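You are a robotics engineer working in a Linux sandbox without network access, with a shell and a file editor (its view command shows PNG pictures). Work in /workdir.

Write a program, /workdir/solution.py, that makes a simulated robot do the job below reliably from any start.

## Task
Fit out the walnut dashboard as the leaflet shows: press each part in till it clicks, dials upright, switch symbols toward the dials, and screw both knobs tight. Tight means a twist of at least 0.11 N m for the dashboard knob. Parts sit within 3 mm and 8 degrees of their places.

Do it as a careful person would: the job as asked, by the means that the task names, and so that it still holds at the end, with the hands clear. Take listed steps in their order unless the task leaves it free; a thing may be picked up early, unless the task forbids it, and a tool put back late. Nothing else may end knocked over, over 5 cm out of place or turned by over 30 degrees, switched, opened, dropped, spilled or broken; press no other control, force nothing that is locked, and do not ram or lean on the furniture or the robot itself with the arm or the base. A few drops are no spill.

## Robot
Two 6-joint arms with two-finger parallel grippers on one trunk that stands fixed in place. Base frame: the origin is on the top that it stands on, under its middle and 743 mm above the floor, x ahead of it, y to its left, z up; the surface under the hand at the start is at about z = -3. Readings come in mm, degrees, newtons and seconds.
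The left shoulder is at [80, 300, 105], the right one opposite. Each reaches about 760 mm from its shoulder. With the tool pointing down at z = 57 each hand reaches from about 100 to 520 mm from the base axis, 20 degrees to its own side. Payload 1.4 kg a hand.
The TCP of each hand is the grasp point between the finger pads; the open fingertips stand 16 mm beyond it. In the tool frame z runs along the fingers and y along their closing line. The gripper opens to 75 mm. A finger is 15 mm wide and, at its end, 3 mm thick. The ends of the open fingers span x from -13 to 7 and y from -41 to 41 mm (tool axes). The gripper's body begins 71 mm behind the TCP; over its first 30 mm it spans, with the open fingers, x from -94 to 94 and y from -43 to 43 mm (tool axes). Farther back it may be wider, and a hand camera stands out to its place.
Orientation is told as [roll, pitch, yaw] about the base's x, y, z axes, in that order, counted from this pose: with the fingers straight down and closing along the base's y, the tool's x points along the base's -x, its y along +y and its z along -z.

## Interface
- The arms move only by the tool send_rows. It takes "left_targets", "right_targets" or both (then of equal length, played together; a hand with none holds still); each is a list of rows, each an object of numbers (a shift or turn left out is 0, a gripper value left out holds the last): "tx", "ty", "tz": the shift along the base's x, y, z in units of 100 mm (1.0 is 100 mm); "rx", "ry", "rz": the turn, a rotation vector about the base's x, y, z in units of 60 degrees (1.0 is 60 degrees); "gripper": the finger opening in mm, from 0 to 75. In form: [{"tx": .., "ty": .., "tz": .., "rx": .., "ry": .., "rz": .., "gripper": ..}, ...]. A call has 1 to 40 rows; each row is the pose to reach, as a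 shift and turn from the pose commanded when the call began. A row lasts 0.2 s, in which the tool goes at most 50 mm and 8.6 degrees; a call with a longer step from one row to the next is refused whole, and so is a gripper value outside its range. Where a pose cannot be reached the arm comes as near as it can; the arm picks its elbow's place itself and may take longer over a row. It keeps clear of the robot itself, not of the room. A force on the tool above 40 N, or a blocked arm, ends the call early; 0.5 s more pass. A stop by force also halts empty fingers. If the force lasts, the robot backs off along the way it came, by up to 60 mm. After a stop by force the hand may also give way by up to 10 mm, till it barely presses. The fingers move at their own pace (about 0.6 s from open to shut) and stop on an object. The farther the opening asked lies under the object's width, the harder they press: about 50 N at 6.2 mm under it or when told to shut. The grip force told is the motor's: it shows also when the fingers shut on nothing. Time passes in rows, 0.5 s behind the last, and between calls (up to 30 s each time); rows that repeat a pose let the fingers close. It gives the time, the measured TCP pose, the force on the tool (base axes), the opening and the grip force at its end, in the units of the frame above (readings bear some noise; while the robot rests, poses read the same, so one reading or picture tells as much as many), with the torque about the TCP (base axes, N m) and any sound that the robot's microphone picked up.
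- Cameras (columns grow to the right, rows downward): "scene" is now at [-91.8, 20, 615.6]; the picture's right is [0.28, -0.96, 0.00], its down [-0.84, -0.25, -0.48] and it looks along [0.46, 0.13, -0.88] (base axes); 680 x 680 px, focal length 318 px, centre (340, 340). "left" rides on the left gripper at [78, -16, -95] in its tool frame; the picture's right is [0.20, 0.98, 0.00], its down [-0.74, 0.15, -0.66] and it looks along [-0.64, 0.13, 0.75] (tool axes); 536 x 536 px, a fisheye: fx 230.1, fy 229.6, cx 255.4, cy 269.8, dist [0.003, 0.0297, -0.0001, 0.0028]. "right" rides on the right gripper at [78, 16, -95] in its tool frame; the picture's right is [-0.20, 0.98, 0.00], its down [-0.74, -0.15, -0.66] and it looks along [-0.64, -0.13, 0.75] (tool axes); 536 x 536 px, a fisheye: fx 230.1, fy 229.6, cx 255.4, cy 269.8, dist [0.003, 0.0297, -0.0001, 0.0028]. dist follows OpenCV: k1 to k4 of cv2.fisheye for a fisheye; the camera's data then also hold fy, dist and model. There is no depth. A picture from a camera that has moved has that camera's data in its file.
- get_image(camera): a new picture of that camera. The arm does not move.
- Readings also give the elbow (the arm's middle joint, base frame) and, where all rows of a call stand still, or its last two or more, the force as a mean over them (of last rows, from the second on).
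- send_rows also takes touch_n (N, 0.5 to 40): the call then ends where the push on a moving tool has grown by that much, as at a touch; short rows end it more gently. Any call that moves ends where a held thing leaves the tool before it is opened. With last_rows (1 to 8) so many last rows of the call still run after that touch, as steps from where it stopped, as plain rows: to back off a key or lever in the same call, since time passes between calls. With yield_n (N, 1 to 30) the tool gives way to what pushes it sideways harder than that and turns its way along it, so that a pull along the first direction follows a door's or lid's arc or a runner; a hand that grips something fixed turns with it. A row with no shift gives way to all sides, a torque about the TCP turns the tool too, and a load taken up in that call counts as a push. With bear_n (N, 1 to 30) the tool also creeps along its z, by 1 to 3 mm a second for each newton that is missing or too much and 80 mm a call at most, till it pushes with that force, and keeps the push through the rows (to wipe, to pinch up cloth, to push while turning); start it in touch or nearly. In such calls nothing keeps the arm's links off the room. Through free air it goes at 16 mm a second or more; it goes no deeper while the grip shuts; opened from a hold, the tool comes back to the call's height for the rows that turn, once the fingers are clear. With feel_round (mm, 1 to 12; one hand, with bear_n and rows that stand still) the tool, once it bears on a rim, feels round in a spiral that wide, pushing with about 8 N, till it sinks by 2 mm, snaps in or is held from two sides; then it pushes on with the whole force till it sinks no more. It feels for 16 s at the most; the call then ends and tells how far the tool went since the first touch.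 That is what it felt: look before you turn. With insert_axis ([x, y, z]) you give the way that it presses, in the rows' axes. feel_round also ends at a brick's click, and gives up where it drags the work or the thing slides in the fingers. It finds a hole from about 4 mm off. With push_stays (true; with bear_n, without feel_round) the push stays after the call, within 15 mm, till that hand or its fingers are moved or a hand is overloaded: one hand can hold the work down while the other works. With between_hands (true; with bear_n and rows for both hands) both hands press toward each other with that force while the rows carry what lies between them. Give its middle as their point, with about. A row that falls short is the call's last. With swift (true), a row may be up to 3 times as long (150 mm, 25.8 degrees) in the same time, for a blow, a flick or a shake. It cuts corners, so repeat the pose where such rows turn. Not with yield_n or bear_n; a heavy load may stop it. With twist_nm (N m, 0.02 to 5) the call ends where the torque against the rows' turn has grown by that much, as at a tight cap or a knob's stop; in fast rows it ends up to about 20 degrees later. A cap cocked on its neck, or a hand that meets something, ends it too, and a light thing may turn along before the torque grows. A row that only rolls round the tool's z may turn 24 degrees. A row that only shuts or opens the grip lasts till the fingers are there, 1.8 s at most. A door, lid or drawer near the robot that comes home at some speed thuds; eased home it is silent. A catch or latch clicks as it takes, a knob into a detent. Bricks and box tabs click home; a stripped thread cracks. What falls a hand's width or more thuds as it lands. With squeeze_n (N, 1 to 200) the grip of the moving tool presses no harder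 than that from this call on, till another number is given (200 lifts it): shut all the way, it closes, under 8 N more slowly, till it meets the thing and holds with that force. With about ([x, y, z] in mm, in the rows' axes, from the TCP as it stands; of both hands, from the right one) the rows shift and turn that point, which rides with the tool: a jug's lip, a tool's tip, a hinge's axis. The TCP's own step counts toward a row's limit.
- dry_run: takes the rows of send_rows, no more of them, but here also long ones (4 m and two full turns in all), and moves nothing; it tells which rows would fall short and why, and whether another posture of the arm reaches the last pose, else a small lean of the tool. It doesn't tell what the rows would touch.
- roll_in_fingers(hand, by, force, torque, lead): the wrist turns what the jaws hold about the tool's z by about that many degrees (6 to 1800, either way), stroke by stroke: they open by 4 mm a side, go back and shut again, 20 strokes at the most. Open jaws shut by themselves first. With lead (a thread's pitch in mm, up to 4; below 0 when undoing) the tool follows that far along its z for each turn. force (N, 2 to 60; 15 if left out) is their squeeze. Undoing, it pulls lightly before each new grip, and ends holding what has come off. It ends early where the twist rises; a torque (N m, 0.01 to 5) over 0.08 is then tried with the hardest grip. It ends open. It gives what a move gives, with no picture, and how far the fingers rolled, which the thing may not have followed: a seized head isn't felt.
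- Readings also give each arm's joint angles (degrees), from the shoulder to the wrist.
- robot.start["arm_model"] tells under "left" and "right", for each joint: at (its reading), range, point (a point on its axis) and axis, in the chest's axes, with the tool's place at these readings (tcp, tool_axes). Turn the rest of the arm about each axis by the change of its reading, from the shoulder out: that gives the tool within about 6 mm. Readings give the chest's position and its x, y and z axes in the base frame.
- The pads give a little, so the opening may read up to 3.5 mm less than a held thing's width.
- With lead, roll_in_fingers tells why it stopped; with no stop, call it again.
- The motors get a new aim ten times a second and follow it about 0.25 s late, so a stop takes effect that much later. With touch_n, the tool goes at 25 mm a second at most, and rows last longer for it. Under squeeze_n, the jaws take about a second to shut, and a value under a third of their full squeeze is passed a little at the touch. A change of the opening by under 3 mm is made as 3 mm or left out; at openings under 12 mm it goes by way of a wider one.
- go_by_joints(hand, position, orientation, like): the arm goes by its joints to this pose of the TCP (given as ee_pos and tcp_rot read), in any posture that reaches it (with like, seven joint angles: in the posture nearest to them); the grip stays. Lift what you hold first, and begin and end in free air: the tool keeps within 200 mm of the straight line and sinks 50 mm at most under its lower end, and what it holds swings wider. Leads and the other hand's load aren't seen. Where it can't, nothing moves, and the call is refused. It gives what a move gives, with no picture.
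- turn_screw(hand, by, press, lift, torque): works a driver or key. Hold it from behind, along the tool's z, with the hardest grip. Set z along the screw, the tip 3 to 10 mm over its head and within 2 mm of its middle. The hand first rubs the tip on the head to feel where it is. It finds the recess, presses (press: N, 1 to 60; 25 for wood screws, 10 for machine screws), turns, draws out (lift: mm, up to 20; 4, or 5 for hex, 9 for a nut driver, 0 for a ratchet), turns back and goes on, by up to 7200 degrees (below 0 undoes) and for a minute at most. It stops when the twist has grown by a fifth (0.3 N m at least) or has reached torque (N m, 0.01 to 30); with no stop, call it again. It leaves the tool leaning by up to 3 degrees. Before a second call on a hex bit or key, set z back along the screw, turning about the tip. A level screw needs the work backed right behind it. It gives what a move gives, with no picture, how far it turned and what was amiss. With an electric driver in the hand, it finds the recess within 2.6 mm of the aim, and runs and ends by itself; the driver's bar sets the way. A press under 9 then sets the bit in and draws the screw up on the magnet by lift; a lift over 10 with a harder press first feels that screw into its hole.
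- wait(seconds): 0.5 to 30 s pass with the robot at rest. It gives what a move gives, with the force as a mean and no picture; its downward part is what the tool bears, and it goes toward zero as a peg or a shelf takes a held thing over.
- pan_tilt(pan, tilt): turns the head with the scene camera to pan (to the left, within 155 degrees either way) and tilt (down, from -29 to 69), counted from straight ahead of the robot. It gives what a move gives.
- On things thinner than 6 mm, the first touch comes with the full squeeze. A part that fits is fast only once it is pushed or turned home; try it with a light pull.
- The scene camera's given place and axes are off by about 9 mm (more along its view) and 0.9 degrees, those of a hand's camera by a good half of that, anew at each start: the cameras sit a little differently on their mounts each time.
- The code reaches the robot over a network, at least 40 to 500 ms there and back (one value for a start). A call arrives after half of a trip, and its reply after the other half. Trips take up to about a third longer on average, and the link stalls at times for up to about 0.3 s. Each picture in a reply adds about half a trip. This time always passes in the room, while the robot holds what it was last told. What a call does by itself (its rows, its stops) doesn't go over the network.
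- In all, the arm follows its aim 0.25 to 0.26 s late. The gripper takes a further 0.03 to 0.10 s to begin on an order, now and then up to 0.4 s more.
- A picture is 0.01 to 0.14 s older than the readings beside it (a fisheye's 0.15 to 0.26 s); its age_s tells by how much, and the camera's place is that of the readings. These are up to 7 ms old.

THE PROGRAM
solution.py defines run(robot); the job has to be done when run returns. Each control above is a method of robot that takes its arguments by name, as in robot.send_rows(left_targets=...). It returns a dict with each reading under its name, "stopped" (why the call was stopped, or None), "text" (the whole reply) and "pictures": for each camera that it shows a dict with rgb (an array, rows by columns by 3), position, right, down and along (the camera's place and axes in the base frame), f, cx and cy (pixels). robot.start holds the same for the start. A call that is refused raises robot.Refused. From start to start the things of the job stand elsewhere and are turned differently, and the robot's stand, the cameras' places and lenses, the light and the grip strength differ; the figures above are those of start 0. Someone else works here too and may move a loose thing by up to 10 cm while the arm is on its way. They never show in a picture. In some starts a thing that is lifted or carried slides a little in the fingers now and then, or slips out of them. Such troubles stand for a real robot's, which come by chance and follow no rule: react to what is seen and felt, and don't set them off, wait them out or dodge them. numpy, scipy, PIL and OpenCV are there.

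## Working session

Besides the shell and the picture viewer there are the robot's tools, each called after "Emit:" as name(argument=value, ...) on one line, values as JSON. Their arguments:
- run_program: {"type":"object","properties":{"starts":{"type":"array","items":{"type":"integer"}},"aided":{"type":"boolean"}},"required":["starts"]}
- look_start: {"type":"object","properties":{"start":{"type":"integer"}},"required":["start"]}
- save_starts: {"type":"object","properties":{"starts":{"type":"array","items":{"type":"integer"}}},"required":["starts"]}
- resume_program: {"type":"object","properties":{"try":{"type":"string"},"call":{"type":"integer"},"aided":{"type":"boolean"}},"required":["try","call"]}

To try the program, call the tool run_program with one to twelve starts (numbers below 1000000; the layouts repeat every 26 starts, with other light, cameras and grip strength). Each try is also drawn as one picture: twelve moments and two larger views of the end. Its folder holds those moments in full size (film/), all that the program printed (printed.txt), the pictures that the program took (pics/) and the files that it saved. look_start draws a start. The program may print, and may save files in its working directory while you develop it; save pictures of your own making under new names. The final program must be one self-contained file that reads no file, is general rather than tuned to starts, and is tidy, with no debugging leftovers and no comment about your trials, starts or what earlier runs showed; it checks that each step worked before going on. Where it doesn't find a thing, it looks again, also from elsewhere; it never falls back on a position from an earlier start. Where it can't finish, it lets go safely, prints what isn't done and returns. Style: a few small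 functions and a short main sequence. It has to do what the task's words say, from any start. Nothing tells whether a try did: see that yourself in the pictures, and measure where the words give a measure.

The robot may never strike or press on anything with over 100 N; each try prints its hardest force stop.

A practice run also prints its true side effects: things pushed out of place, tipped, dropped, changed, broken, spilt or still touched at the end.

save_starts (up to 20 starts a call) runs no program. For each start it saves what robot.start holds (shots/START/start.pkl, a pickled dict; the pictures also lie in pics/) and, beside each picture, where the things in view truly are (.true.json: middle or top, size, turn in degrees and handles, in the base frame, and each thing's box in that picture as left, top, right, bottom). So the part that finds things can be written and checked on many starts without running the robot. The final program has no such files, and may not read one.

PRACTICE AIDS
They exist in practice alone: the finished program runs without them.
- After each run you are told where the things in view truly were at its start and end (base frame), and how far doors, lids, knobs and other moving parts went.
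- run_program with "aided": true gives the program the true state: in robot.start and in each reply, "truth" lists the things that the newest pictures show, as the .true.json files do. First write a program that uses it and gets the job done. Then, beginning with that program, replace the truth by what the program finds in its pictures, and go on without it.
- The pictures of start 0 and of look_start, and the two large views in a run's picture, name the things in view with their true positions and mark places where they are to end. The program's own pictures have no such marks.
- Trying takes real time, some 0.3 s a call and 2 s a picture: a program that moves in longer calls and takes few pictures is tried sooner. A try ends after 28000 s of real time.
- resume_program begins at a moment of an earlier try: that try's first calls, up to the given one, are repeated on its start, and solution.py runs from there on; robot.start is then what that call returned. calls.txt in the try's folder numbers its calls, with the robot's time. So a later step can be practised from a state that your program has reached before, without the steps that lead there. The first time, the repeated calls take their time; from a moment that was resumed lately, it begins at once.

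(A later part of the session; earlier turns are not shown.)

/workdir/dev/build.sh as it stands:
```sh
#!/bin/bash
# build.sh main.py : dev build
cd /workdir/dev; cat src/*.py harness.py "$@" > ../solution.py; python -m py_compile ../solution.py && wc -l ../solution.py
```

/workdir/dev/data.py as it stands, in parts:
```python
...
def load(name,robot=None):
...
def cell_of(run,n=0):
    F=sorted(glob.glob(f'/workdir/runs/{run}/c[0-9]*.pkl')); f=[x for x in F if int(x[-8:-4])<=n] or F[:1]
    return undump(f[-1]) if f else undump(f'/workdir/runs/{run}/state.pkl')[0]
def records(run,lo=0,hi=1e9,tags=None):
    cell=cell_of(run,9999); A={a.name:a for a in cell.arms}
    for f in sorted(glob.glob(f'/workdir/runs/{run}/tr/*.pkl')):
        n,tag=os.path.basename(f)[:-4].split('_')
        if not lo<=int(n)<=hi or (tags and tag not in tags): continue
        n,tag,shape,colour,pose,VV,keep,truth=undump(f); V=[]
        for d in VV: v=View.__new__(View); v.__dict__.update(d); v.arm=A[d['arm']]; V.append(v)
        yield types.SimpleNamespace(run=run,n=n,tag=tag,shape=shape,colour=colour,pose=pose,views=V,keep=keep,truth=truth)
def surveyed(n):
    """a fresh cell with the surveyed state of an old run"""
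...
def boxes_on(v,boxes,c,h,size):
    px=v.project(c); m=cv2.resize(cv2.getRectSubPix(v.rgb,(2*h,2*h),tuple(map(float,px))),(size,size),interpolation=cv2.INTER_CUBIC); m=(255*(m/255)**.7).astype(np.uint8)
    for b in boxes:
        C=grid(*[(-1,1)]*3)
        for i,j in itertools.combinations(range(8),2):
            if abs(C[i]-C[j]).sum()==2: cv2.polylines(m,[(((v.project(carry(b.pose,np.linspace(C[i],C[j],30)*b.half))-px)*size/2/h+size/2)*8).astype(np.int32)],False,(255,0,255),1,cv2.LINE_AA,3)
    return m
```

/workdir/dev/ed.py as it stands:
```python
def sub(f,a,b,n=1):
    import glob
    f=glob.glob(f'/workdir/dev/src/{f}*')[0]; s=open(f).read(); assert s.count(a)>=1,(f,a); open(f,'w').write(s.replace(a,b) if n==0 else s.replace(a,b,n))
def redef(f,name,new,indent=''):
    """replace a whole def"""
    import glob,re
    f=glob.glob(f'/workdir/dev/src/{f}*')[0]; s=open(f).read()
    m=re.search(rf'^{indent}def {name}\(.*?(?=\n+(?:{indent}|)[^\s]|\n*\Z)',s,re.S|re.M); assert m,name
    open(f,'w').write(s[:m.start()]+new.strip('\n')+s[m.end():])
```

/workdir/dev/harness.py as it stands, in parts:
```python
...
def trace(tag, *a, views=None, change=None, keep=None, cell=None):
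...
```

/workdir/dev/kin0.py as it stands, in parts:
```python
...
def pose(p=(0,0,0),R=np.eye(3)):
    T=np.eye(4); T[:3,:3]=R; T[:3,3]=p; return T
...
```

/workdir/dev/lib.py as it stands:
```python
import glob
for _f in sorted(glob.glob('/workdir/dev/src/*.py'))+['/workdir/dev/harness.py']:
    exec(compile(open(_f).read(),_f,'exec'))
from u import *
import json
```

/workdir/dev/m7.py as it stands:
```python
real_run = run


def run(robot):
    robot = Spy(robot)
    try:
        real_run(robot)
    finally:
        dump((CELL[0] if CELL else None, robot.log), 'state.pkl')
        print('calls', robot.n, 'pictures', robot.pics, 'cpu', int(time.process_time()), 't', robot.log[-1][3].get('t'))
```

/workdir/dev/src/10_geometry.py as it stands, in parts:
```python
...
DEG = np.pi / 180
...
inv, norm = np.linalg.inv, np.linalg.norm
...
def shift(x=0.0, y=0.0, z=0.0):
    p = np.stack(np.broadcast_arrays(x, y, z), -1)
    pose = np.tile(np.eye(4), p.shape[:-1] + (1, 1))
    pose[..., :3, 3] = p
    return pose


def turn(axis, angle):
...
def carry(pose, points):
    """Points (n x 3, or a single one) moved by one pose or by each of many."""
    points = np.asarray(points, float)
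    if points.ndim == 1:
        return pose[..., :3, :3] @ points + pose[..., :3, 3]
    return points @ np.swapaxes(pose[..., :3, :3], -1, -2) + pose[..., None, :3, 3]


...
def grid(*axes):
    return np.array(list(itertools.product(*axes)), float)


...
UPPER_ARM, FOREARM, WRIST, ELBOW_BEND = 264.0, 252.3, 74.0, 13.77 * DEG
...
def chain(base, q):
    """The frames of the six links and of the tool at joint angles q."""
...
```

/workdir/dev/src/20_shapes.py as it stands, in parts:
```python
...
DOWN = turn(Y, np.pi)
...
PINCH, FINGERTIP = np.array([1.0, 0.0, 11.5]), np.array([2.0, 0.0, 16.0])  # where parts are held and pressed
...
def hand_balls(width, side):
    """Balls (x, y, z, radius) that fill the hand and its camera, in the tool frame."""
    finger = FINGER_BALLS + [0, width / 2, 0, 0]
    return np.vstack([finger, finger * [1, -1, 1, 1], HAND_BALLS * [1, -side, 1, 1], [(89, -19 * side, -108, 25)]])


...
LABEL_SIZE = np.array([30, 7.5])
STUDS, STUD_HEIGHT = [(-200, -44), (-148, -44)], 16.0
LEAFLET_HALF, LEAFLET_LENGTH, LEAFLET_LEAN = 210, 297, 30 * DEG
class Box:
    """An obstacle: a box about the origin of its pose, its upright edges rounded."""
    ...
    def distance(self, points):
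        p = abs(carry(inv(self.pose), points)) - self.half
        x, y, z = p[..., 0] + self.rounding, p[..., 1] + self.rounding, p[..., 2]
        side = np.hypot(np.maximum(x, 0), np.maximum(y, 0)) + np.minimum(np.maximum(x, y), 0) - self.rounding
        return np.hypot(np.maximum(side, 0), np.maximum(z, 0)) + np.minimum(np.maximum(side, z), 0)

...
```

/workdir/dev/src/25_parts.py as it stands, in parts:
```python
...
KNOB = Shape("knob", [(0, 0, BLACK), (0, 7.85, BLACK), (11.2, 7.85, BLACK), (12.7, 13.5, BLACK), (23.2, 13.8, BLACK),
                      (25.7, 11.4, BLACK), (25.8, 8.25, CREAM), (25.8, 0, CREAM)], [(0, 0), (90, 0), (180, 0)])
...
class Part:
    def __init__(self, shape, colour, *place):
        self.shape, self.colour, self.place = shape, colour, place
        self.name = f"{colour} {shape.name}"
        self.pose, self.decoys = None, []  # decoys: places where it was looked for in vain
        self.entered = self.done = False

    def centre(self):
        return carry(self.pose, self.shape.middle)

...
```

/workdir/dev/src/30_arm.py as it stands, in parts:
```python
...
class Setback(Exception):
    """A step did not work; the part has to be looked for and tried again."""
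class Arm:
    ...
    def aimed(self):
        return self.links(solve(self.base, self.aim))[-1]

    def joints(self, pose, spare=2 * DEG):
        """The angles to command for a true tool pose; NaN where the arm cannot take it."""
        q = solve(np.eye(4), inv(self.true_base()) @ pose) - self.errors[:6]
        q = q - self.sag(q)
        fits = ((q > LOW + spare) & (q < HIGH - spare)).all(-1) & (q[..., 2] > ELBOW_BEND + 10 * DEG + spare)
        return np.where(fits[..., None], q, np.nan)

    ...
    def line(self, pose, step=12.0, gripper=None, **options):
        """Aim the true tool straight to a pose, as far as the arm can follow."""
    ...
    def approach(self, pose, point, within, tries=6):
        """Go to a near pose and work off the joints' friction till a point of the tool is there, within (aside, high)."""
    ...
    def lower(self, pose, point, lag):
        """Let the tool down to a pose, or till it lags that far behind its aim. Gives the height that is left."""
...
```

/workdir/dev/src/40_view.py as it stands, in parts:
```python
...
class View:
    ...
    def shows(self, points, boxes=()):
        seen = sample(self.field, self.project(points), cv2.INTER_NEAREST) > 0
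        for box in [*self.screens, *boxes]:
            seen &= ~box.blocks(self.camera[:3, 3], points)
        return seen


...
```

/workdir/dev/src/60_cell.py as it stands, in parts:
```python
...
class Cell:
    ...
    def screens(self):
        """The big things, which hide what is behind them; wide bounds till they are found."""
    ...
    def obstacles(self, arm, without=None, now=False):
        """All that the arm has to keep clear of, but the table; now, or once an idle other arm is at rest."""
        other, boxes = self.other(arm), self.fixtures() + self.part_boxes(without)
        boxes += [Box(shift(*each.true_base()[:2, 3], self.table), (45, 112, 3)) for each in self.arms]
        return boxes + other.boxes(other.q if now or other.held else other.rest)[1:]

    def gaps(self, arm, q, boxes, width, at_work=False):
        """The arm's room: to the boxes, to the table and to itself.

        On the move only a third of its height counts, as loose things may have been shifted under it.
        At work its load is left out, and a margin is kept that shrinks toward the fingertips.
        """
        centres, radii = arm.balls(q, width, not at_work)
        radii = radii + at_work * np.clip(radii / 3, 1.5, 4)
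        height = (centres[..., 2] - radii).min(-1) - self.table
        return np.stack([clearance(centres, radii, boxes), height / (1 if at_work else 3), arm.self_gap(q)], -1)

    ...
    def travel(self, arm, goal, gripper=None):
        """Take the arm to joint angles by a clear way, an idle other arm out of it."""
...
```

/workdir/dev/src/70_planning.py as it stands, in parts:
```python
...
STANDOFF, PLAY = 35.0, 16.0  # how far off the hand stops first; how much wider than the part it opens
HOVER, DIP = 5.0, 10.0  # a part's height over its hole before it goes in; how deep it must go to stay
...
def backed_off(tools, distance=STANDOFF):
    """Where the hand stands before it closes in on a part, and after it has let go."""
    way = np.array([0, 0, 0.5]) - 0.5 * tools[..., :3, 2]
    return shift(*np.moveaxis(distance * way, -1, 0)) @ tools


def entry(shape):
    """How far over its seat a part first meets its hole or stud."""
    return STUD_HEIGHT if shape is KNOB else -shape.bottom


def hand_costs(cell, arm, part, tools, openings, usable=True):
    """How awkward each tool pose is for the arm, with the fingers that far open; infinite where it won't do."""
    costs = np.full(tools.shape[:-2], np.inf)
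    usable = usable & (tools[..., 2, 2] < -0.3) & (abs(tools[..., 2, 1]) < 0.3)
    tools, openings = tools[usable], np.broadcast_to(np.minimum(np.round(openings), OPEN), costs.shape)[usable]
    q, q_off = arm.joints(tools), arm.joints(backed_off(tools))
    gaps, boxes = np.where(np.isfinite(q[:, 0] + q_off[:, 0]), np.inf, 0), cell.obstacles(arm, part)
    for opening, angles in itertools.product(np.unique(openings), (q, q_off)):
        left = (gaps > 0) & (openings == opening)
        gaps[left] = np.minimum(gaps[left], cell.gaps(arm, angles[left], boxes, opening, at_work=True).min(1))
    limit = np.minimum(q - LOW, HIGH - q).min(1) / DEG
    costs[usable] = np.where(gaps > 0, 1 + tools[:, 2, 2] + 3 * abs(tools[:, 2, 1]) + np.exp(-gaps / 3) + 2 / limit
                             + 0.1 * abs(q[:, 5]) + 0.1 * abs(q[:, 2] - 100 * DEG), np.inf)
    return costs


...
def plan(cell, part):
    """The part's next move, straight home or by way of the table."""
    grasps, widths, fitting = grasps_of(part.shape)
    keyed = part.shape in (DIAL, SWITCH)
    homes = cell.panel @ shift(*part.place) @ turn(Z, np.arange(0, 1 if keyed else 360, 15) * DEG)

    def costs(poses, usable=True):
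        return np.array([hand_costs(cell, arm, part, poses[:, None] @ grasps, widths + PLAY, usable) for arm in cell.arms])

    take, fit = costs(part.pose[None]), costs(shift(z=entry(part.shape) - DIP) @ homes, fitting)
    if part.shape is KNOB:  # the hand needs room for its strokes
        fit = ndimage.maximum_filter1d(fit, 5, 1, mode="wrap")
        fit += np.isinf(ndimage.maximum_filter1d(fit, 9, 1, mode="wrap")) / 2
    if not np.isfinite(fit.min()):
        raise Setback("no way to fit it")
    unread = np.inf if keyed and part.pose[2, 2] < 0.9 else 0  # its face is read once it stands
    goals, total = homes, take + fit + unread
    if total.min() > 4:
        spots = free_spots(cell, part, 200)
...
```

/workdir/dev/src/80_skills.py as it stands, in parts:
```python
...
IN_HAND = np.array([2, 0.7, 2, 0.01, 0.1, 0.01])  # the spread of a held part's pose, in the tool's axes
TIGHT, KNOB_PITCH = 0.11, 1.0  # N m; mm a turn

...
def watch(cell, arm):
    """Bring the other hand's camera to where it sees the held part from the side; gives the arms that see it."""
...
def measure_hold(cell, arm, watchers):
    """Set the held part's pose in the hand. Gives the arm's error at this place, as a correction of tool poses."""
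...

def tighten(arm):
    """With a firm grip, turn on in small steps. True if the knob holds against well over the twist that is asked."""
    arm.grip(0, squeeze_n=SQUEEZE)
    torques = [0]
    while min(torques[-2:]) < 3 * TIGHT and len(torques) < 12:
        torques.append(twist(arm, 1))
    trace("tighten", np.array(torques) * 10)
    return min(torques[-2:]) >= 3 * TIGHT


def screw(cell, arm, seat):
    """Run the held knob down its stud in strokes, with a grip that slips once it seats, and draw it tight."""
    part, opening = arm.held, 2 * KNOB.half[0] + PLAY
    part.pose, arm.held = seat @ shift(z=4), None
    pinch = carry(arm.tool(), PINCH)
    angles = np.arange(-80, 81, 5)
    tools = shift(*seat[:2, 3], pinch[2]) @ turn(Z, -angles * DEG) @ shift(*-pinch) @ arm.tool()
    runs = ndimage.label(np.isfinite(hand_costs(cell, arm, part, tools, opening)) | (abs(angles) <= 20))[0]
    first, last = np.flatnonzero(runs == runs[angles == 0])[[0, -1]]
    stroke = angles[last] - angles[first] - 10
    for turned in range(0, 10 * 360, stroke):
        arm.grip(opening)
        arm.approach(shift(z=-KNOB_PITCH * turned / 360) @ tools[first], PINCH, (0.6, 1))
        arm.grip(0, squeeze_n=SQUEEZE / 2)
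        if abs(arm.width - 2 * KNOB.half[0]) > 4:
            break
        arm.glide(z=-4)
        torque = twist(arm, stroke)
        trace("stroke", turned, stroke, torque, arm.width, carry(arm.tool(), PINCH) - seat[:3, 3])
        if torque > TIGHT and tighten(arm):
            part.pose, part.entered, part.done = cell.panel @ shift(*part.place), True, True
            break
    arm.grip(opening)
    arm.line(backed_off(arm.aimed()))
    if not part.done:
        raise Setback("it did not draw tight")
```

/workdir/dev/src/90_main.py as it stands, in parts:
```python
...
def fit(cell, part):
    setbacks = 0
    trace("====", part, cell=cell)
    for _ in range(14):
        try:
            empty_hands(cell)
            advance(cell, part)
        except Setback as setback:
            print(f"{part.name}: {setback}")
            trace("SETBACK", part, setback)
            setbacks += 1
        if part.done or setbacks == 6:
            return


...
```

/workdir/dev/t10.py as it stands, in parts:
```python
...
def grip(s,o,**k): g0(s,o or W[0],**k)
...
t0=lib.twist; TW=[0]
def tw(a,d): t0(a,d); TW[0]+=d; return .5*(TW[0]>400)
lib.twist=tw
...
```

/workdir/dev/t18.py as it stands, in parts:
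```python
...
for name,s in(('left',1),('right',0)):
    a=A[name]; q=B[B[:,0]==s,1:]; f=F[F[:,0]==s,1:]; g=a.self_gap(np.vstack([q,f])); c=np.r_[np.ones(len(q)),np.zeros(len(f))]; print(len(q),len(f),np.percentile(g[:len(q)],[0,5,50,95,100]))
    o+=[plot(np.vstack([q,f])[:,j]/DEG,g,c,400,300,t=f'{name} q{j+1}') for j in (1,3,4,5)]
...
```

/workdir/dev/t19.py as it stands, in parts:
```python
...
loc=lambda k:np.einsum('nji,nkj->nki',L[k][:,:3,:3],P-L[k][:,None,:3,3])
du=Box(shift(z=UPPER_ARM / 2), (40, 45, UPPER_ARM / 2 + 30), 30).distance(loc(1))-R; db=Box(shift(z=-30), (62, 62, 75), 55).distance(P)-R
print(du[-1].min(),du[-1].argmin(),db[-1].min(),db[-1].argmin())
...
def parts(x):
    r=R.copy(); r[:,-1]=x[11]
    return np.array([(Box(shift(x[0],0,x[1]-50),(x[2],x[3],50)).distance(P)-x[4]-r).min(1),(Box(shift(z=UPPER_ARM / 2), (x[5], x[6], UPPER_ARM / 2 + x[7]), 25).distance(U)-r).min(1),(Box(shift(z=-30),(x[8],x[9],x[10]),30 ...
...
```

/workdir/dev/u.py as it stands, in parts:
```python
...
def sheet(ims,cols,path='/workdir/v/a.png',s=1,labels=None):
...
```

```bash
cd /workdir/dev; python - <<'E'
from ed import *
sub('20','(-148, -44)], 16.0','(-148, -44)], 13.0'); sub('20','-108, 25)]','-108, 21)]')
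redef('30','self_gap','''
    def self_gap(self, q, width):
        """The hand's gap to what the robot keeps it from, or the wrist's to the zone over the shoulder where it loses its way."""
        links, hand = chain(np.eye(4), q), hand_balls(width, self.side)
        upper = Box(shift(z=UPPER_ARM / 2), (45, 47, UPPER_ARM / 2 + 45), 30)
        foot = Box(shift(z=-92), (43, 112, 50), 15)
        gaps = np.minimum(upper.distance(carry(inv(links[1]) @ links[6], hand[:, :3])), foot.distance(carry(links[6], hand[:, :3])))
        return np.minimum((gaps - np.minimum(hand[:, 3], 15)).min(-1), (inv(links[0]) @ links[4])[..., 0, 3] - 70)
''','    ')
sub('30','(62, 62, 75), 55)','(50, 50, 72), 45)'); sub('60','arm.self_gap(q)]','arm.self_gap(q, width)]')
sub('25','''        self.pose, self.decoys = None, []  # decoys: places where it was looked for in vain
''','''        self.pose = None
        self.decoys, self.mishaps = [], []  # places where it was looked for in vain; tool poses at its setbacks
''')
sub('70','''    costs[usable] = np.where(gaps > 0, 1 + tools[:, 2, 2] + 3 * abs(tools[:, 2, 1]) + np.exp(-gaps / 3) + 2 / limit
''','''    again = sum(2 * np.exp(-norm((tools - tool) * [1.5, 1.5, 1.5, 0.01], axis=(1, 2))) for tool in part.mishaps)
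    costs[usable] = np.where(gaps > 0, 1 + tools[:, 2, 2] + 3 * abs(tools[:, 2, 1]) + np.exp(-gaps / 3) + 2 / limit + again
''')
sub('90','''            setbacks += 1
''','''            part.mishaps += [arm.tool() for arm in cell.arms]
            setbacks += 1
''')
redef('80','insert','''
def is_caught(arm):
    """Whether the held part stays put when the hand pulls lightly to either side."""
    aim, places = arm.aimed(), []
    for side in (-7, 7, 0):
        arm.line(aim @ shift(y=side))
        places.append(carry(arm.tool(), PINCH))
    trace("caught", arm.held, norm(places[1] - places[0]))
    return norm(places[1] - places[0]) < 7


def insert(cell, arm, seat):
    """Bring the held part into its hole or onto its stud. Gives where the arm finds the seat."""
    shape = arm.held.shape
    mouth, foot = shift(z=entry(shape)) @ seat, [0, 0, shape.bottom]
    cell.travel(arm, arm.joints(backed_off(shift(z=-DIP) @ mouth @ inv(arm.hold)), 0))
    arm.approach(shift(z=2 * HOVER) @ mouth @ inv(arm.hold), carry(arm.hold, foot), (2, 3))
    watchers = watch(cell, arm)
    for attempt in (0, *range(11)):
        # The search goes mostly across the closing line, where the part's place is known least well.
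        aside = complex(*arm.tool()[:2, 1]) * complex(0.4 * np.sin(2 * attempt), 0.7 * (-1) ** attempt * ((attempt + 1) // 2))
        for height, within in ((HOVER + 1, (1, 2)), (HOVER - 2, (0.35, 1.5))):
            tool = shift(aside.real, aside.imag) @ measure_hold(cell, arm, watchers) @ mouth @ inv(arm.hold)
            miss = arm.approach(shift(z=height) @ tool, carry(arm.hold, foot), within)
        depth = DIP - arm.lower(shift(z=-DIP) @ tool, carry(arm.hold, foot), 6)
        trace("peck", arm.held, attempt, miss, -depth, carry(arm.tool() @ arm.hold, foot) - carry(tool @ arm.hold, foot))
        if depth > 0.5 and is_caught(arm) if shape is KNOB else depth > 5:
            error = measure_hold(cell, arm, watchers)
            x, y, z = (inv(error @ mouth) @ arm.tool() @ arm.hold)[:3, 3]
            trace("dipped", x, y, z)
            if abs(z + depth) < 4 and np.hypot(x, y) < 4.5:
                return error @ seat
        arm.line(shift(z=2 * HOVER) @ tool)
    raise Setback("it does not go in")
''')
redef('80','twist','''
def twist(arm, degrees, down=0.0, **options):
    """Turn the hand clockwise about the upright through its pinch. Gives the torque against that."""
    pivot = shift(*carry(arm.aimed(), PINCH))
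    arm.line(shift(z=-down) @ pivot @ turn(Z, -degrees * DEG) @ inv(pivot) @ arm.aimed(), **options)
    return arm.reply[arm.name + "_wrist_torque"][2]
''')
redef('80','tighten','''
def tighten(arm):
    """Turn on in small steps. True once the knob holds against well over the twist that is asked."""
    torques = [0]
    while min(torques[-2:]) < 3 * TIGHT and len(torques) < 15:
        torques.append(twist(arm, 1.2))
    trace("tighten", np.array(torques) * 10)
    return min(torques[-2:]) >= 3 * TIGHT
''')
redef('80','screw','''
def screw(cell, arm, seat):
    """Run the held knob down its stud in strokes with a light grip, and draw it tight with a firm one."""
    part, opening = arm.held, 2 * KNOB.half[0] + PLAY
    part.pose, arm.held = cell.panel @ shift(*part.place, KNOB_SEAT), None
    pinch, angles = carry(arm.tool(), PINCH), np.arange(-80, 81, 5)
    tools = shift(*seat[:2, 3], pinch[2]) @ turn(Z, -angles * DEG) @ shift(*-pinch) @ arm.tool()
    runs = ndimage.label(np.isfinite(hand_costs(cell, arm, part, tools, opening)) | (abs(angles) <= 20))[0]
    first, last = np.flatnonzero(runs == runs[angles == 0])[[0, -1]]
    stroke, seated = angles[last] - angles[first] - 5, False
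    for turned in range(0, 10 * 360, stroke):
        arm.grip(opening)
        arm.approach(shift(z=-KNOB_PITCH * turned / 360) @ tools[first], PINCH, (1, 1.5))
        arm.grip(0, squeeze_n=50 if seated else 24)
        if abs(arm.width - 2 * KNOB.half[0]) > 4:
            break
        if seated and tighten(arm):
            part.entered = part.done = True
            break
        seated = not seated and (twist(arm, stroke, 4, twist_nm=TIGHT) > TIGHT or bool(arm.reply["stopped"]))
        trace("stroke", turned, stroke, arm.reply[arm.name + "_wrist_torque"][2], arm.width, carry(arm.tool(), PINCH) - seat[:3, 3])
    arm.grip(opening)
    arm.line(backed_off(arm.aimed()))
    if not part.done:
        raise Setback("it did not draw tight")
''')
sub('80','TIGHT, KNOB_PITCH = 0.11, 1.0  # N m; mm a turn','TIGHT, KNOB_PITCH, KNOB_SEAT = 0.11, 1.0, 4.0  # N m; mm a turn; the height of the nut under a knob')
sub('70','    take, fit = costs(part.pose[None]), costs(shift(z=entry(part.shape) - DIP) @ homes, fitting)\n','    take, fit = costs(part.pose[None]), costs(shift(z=entry(part.shape) - DIP) @ homes, fitting)\n')
E
sed -i 's/^def tw(a,d): t0(a,d)/lib.is_caught=lambda a:True\ndef tw(a,d,*x,**k): t0(a,d)/' t10.py
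export OMP_NUM_THREADS=1; time (printf '%s\n' 4 7 8 9 10 11 12 13 | xargs -P2 -n1 python t10.py 2>&1 | cut -c1-330 | tail -30)
```

```text
7 calls 1193 221 6387 50 [ 5.13 12.  ] [ 0 97 11 19 21 12  4  6  0  0  0  0  1] plans 28 pinches ['718 pinch red switch right 120 52.00 0.00 0.00 18.00 0.00']
4 calls 1220 223 6325 65 [1.32 9.  ] [ 0 92 13 25 18  7  8  3  2  1] plans 30 pinches ['767 pinch red switch right 220 52.00 0.00 0.00 -42.00 0.00']
blue switch: no way to take it
blue switch: no way to take it
blue switch: no way to take it
blue switch: no way to take it
blue switch: no way to take it
blue switch: no way to take it
8 calls 1059 204 5552 47 [0.22 7.  ] [ 0 91 12 20 18  8  8  2] plans 25 pinches []
9 calls 1226 228 6311 59 [0.49 7.  ] [ 0 92 17 24 19 10  6  5] plans 30 pinches ['348 pinch green lamp left 30 44.00 0.00 0.00 0.00 0.00']
10 calls 1161 217 6002 44 [0.37 7.  ] [ 0 88 17 25  8 14  5  4] plans 28 pinches []
12 calls 1208 224 6144 51 [0.24 9.  ] [ 0 79 17 20 21 17  6  3  1  2] plans 30 pinches []
11 calls 1306 241 7098 79 [0.69 8.  ] [ 0 92 14 30 16 23 11  2  7] plans 34 pinches ['525 pinch blue lamp right 161 28.00 0.00 0.00 -24.00 0.00']
13 calls 1273 235 6871 63 [0.19 9.  ] [ 0 98 13 25 33  4  6  6  1  1] plans 31 pinches ['433 pinch red lamp right 32 28.00 0.00 0.00 6.00 0.00', '1065 pinch chrome lighter right 91 36.00 7.00 4.00 30.00 0.00']
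real	4m20.314s
user	7m19.522s
sys	0m20.436s
```

```bash
cd /workdir/dev; cat > t22.py <<'E'
from data import *
cell,V=surveyed(8)
for p in cell.parts[:10]: p.pose=cell.panel@shift(*p.place)
p=cell.parts[10]; print(p.centre(),p.pose[:3,2],cell.panel[:3,3],cell.table)
x,z,spin,pitch,roll = grid((-10,0,10),(0,4,8),range(0,360,15),range(-66,67,6),(-42,-28,-14,0,14,28,42)).T
T=shift(*p.centre())@shift(z=z)@turn(Z,spin*DEG)@shift(x)@turn(Y,pitch*DEG)@turn(X,roll*DEG)@DOWN@shift(*-PINCH)
for a in cell.arms:
    q=a.joints(T); ok=np.isfinite(q[:,0]); print(a.name,ok.sum(),norm((p.centre()-a.base[:3,3])[:2]))
    if not ok.any(): continue
    i=np.flatnonzero(ok); op=4*np.ceil(abs(carry(inv(T[i])@p.pose,p.shape.edges[::5])[...,1]).max(1)/2+1.5); G=np.zeros((len(i),3))
    for o in np.unique(op): G[op==o]=cell.gaps(a,q[i[op==o]],cell.obstacles(a,p),o,True)
    for k in np.argsort(-G.min(1))[:12]: j=i[k]; print(x[j],z[j],spin[j],pitch[j],roll[j],op[k],G[k].round(1),(q[j]/DEG).round(),np.isfinite(a.joints(backed_off(T[j]))[0]))
B=cell.obstacles(cell.arms[0],p); vs=sorted(V['survey'],key=lambda v:norm(v.camera[:3,3]-p.centre())-1000*v.shows(p.centre()))
sheet([boxes_on(v,[b for b in B if b.distance(p.centre())<60],p.centre(),110,600) for v in vs[:2]],2)
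E
python t22.py 2>&1 | tail -30
```

```text
[ 158.82 -386.72    9.27] [-0.28 -0.95  0.1 ] [ 296.74 -196.67   69.53] -2.468577669695435
left 1398 693.7958254995206
-10.0 0.0 300.0 -54.0 -14.0 56.0 [-22.5 -13.6 232.9] [-82.  62.  49.  15.  -3.  -9.] True
-10.0 8.0 30.0 12.0 -42.0 60.0 [-23.2  -6.9 225.1] [ -80.   65.   43.   30.   -4. -109.] True
-10.0 4.0 285.0 -54.0 0.0 52.0 [-23.3 -10.2 231.2] [-83.  64.  44.  19.  -5.  -1.] True
-10.0 8.0 315.0 -54.0 -28.0 68.0 [-23.7  -9.2 235.7] [-81.  59.  56.   7.  -1. -17.] True
-10.0 4.0 315.0 -54.0 -28.0 64.0 [-23.7 -13.2 235.9] [-81.  59.  57.   6.  -1. -17.] True
0.0 8.0 300.0 -60.0 -14.0 56.0 [-24.2 -21.2 236.3] [-82.  60.  55.   5.  -4.  -7.] True
0.0 8.0 240.0 -54.0 28.0 52.0 [-24.6 -19.7 235. ] [-82.  61.  52.   9.   5.  25.] True
10.0 8.0 285.0 -60.0 0.0 52.0 [-24.7 -21.7 235.1] [-83.  65.  45.  11.  -6.  -0.] True
-10.0 8.0 300.0 -60.0 -14.0 60.0 [-24.9 -21.2 237.3] [-82.  58.  60.   2.  -5.  -8.] True
10.0 8.0 300.0 -60.0 -14.0 56.0 [-24.9 -21.2 235.8] [-82.  64.  49.   8.  -4.  -7.] True
0.0 0.0 285.0 -54.0 0.0 52.0 [-25.1 -14.2 231.5] [-83.  69.  35.  23.  -5.  -1.] True
-10.0 4.0 240.0 -54.0 28.0 56.0 [-25.1 -23.7 235.9] [-81.  59.  57.   6.   6.  25.] True
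right 21460 131.47586582975222
-10.0 8.0 0.0 -12.0 14.0 60.0 [2.9 5.7 4.8] [-53. -21. 144.  62. -17. -55.] True
0.0 8.0 0.0 -18.0 14.0 60.0 [0.1 5.6 4. ] [-56. -23. 145.  60. -21. -58.] True
10.0 4.0 195.0 -12.0 -14.0 56.0 [ 4.1  2.2 -0.3] [-55. -16. 142.  71.   8. 113.] True
0.0 8.0 345.0 -24.0 28.0 60.0 [ 2.1 -0.7 11.2] [-71. -14. 143.  64. -33. -66.] True
0.0 8.0 180.0 0.0 -28.0 60.0 [ 5.5 -0.8 -0.4] [-73.  -7. 140.  73.  -7. 106.] True
0.0 4.0 0.0 -18.0 14.0 56.0 [-0.8  2.1  3.8] [-56. -23. 146.  59. -21. -58.] True
10.0 8.0 210.0 -6.0 -14.0 60.0 [-0.9  5.9  1.5] [-58. -16. 141.  69.   7.  94.] True
-10.0 8.0 0.0 -6.0 14.0 60.0 [-1.   5.9 12.4] [-48. -17. 142.  62. -13. -50.] True
-10.0 8.0 345.0 -18.0 28.0 60.0 [ 6.2 -1.  11.8] [-69. -12. 142.  65. -28. -62.] True
-10.0 8.0 0.0 -6.0 28.0 60.0 [-0.4 -1.  27.4] [-55.  -3. 135.  69. -19. -60.] True
10.0 8.0 195.0 -6.0 -28.0 60.0 [ 5.9 -1.   8.9] [-65.  -2. 136.  76.   2. 102.] True
0.0 8.0 180.0 -6.0 -28.0 60.0 [ 6.1 -1.   2.9] [-68.  -5. 138.  75.  -4. 113.] True
```

View /workdir/v/a.png

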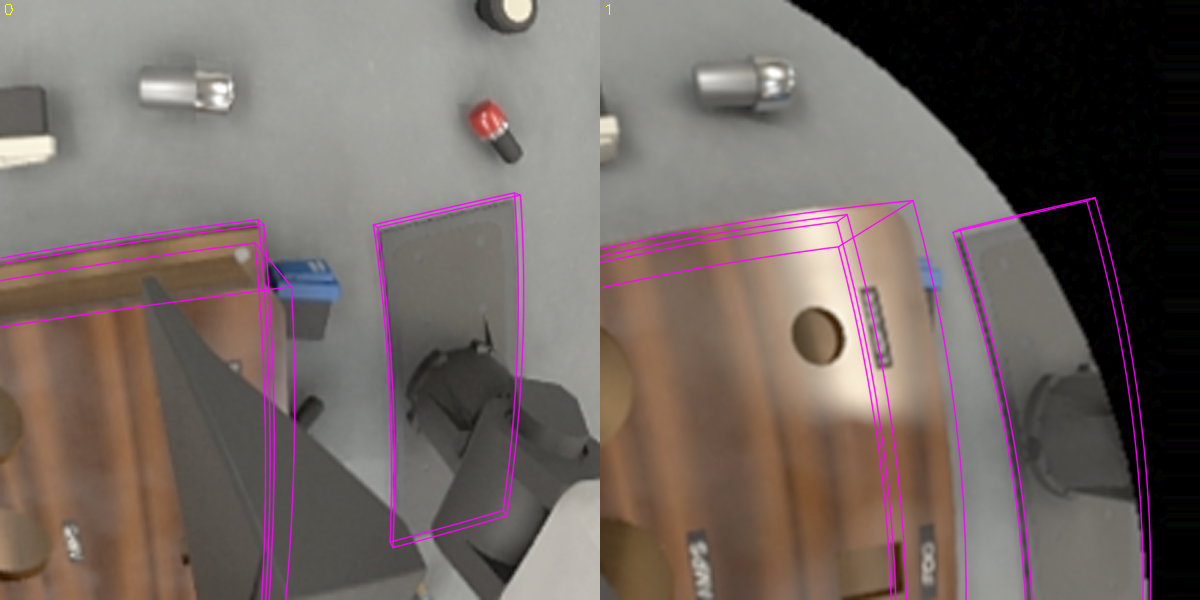

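```bash
cd /workdir/dev; cat > t23.py <<'E'
from data import *
cell,V,T=load('011_start8')
for t in T:
    if 'lamp' in t['name'] or 'wipers' in t['name'] or 'dash' in t['name']: print(t['name'],t['centre'],t['yaw'],t['size'],carry(inv(cell.panel),t['centre']))
for f in glob.glob('/workdir/shots/8/pics/*.true.json'):
    for t in json.load(open(f))['things']:
        if 'blue w' in t['name']: print(f,t)
# low views of the panel
c=[]
for run in ('014_start14','014_start15'):
    cell=cell_of(run,9999)
    for r in records(run,tags=['before']):
        v=r.views[-1]; e=carry(inv(cell.panel),v.camera[:3,3]); P=carry(cell.panel,[np.clip(e[0],-200,200),-95,-36]); v.screens=[]
        if v.shows(P) and e[1]<-120 and e[2]<90: c.append((norm(v.camera[:3,3]-P),v,cell,P))
c.sort(key=lambda x:x[0]); sheet([boxes_on(v,cell.screens()[:2],P,130,500) for _,v,cell,P in c[:12:2]],3)
E
python t23.py 2>&1 | tail
```

```text
green warning lamp [389.0, -429.0, 7.0] -179.0 [19.0, 19.0, 36.0] [219.89 118.91 -62.53]
red warning lamp [27.0, -448.0, 7.0] 123.0 [19.0, 19.0, 36.0] [ 281.27 -238.35  -62.53]
blue warning lamp [163.0, -310.0, 7.0] -135.0 [19.0, 19.0, 36.0] [ 128.25 -119.5   -62.53]
dashboard knob [485.0, -509.0, 10.0] 48.0 [28.0, 28.0, 26.0] [288.06 223.64 -59.53]
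dashboard knob [14.0, -510.0, 10.0] 167.0 [28.0, 28.0, 26.0] [ 344.37 -243.98  -59.53]
wipers switch [153.0, -386.0, 9.0] 73.0 [25.0, 34.0, 38.0] [ 204.9  -120.51  -60.53]
/workdir/shots/8/pics/000_scene.true.json {'name': 'blue warning lamp', 'centre': [163.0, -310.0, 7.0], 'size': [19.0, 19.0, 36.0], 'yaw': -135.0, 'tilt': 90, 'foot_top_z': [-3.0, 16.0], 'box': [413, 330, 424, 340]}
/workdir/shots/8/pics/000_right.true.json {'name': 'blue warning lamp', 'centre': [163.0, -310.0, 7.0], 'size': [19.0, 19.0, 36.0], 'yaw': -135.0, 'tilt': 90, 'foot_top_z': [-3.0, 16.0]}
/workdir/shots/8/pics/000_left.true.json {'name': 'blue warning lamp', 'centre': [163.0, -310.0, 7.0], 'size': [19.0, 19.0, 36.0], 'yaw': -135.0, 'tilt': 90, 'foot_top_z': [-3.0, 16.0]}
```

View /workdir/v/a.png

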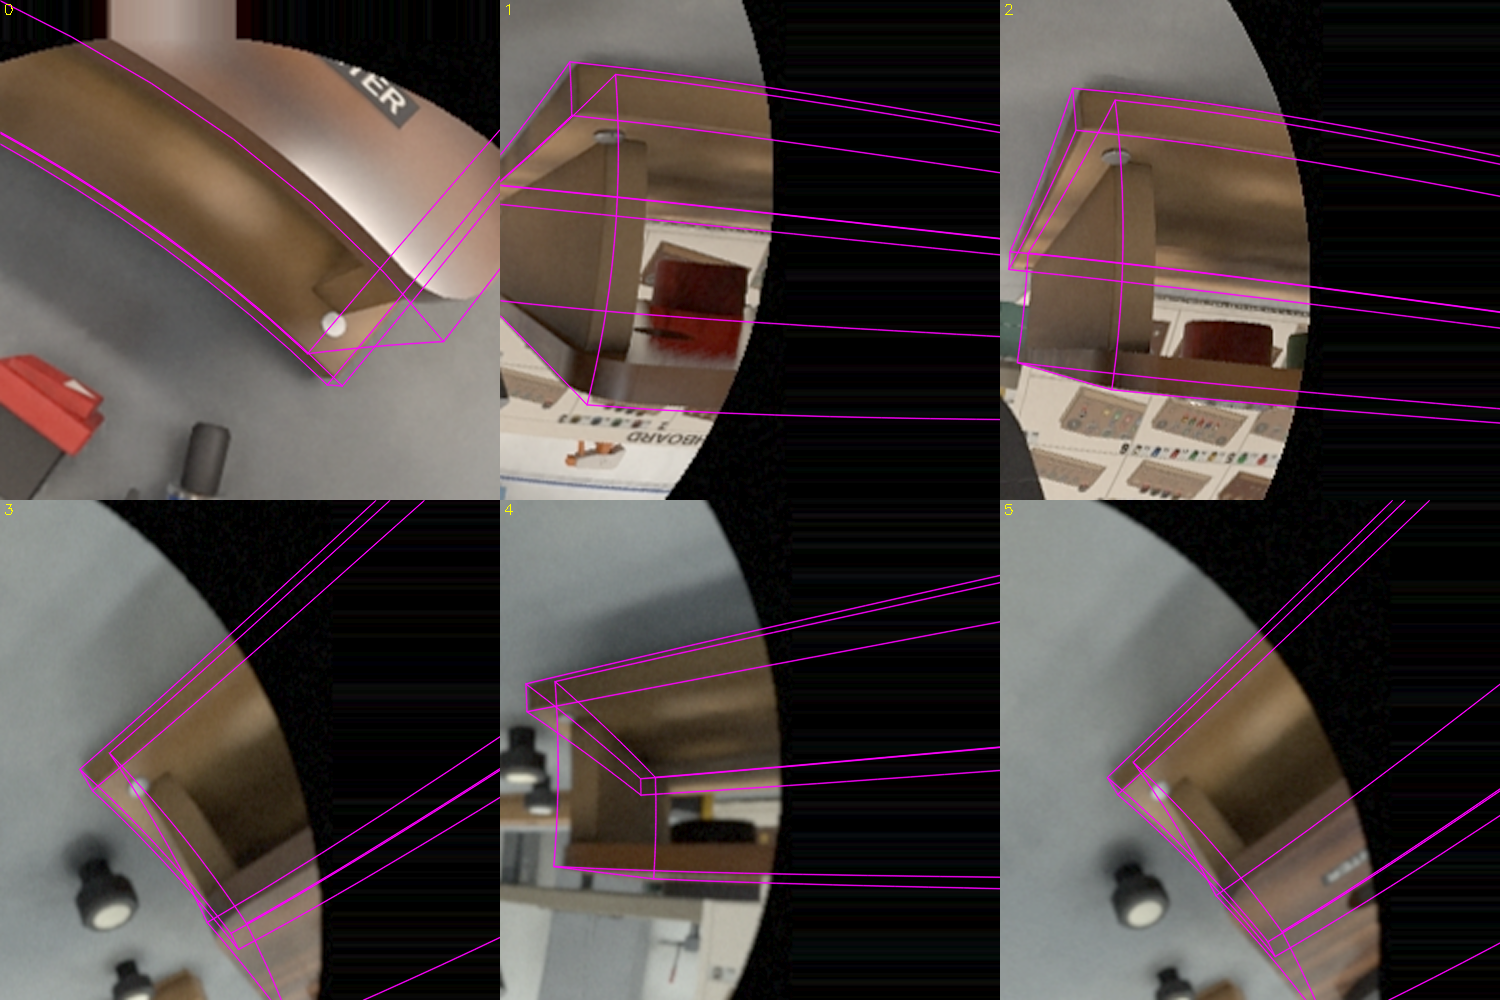

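```bash
cd /workdir/dev; ./build.sh m7.py; df -h /workdir | tail -1; du -sh ../runs/014_start14; (for i in $(seq 1 400); do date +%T; free -m | sed -n 2p; wc -l ../runs/016*/trace.txt 2>/dev/null | tr '\n' ' '; echo; sleep 120; done > /tmp/mon.txt 2>&1 &) 
```

```text
1536 ../solution.py
/dev/vda        252G  5.6G   76G   7% /
442M	../runs/014_start14
```

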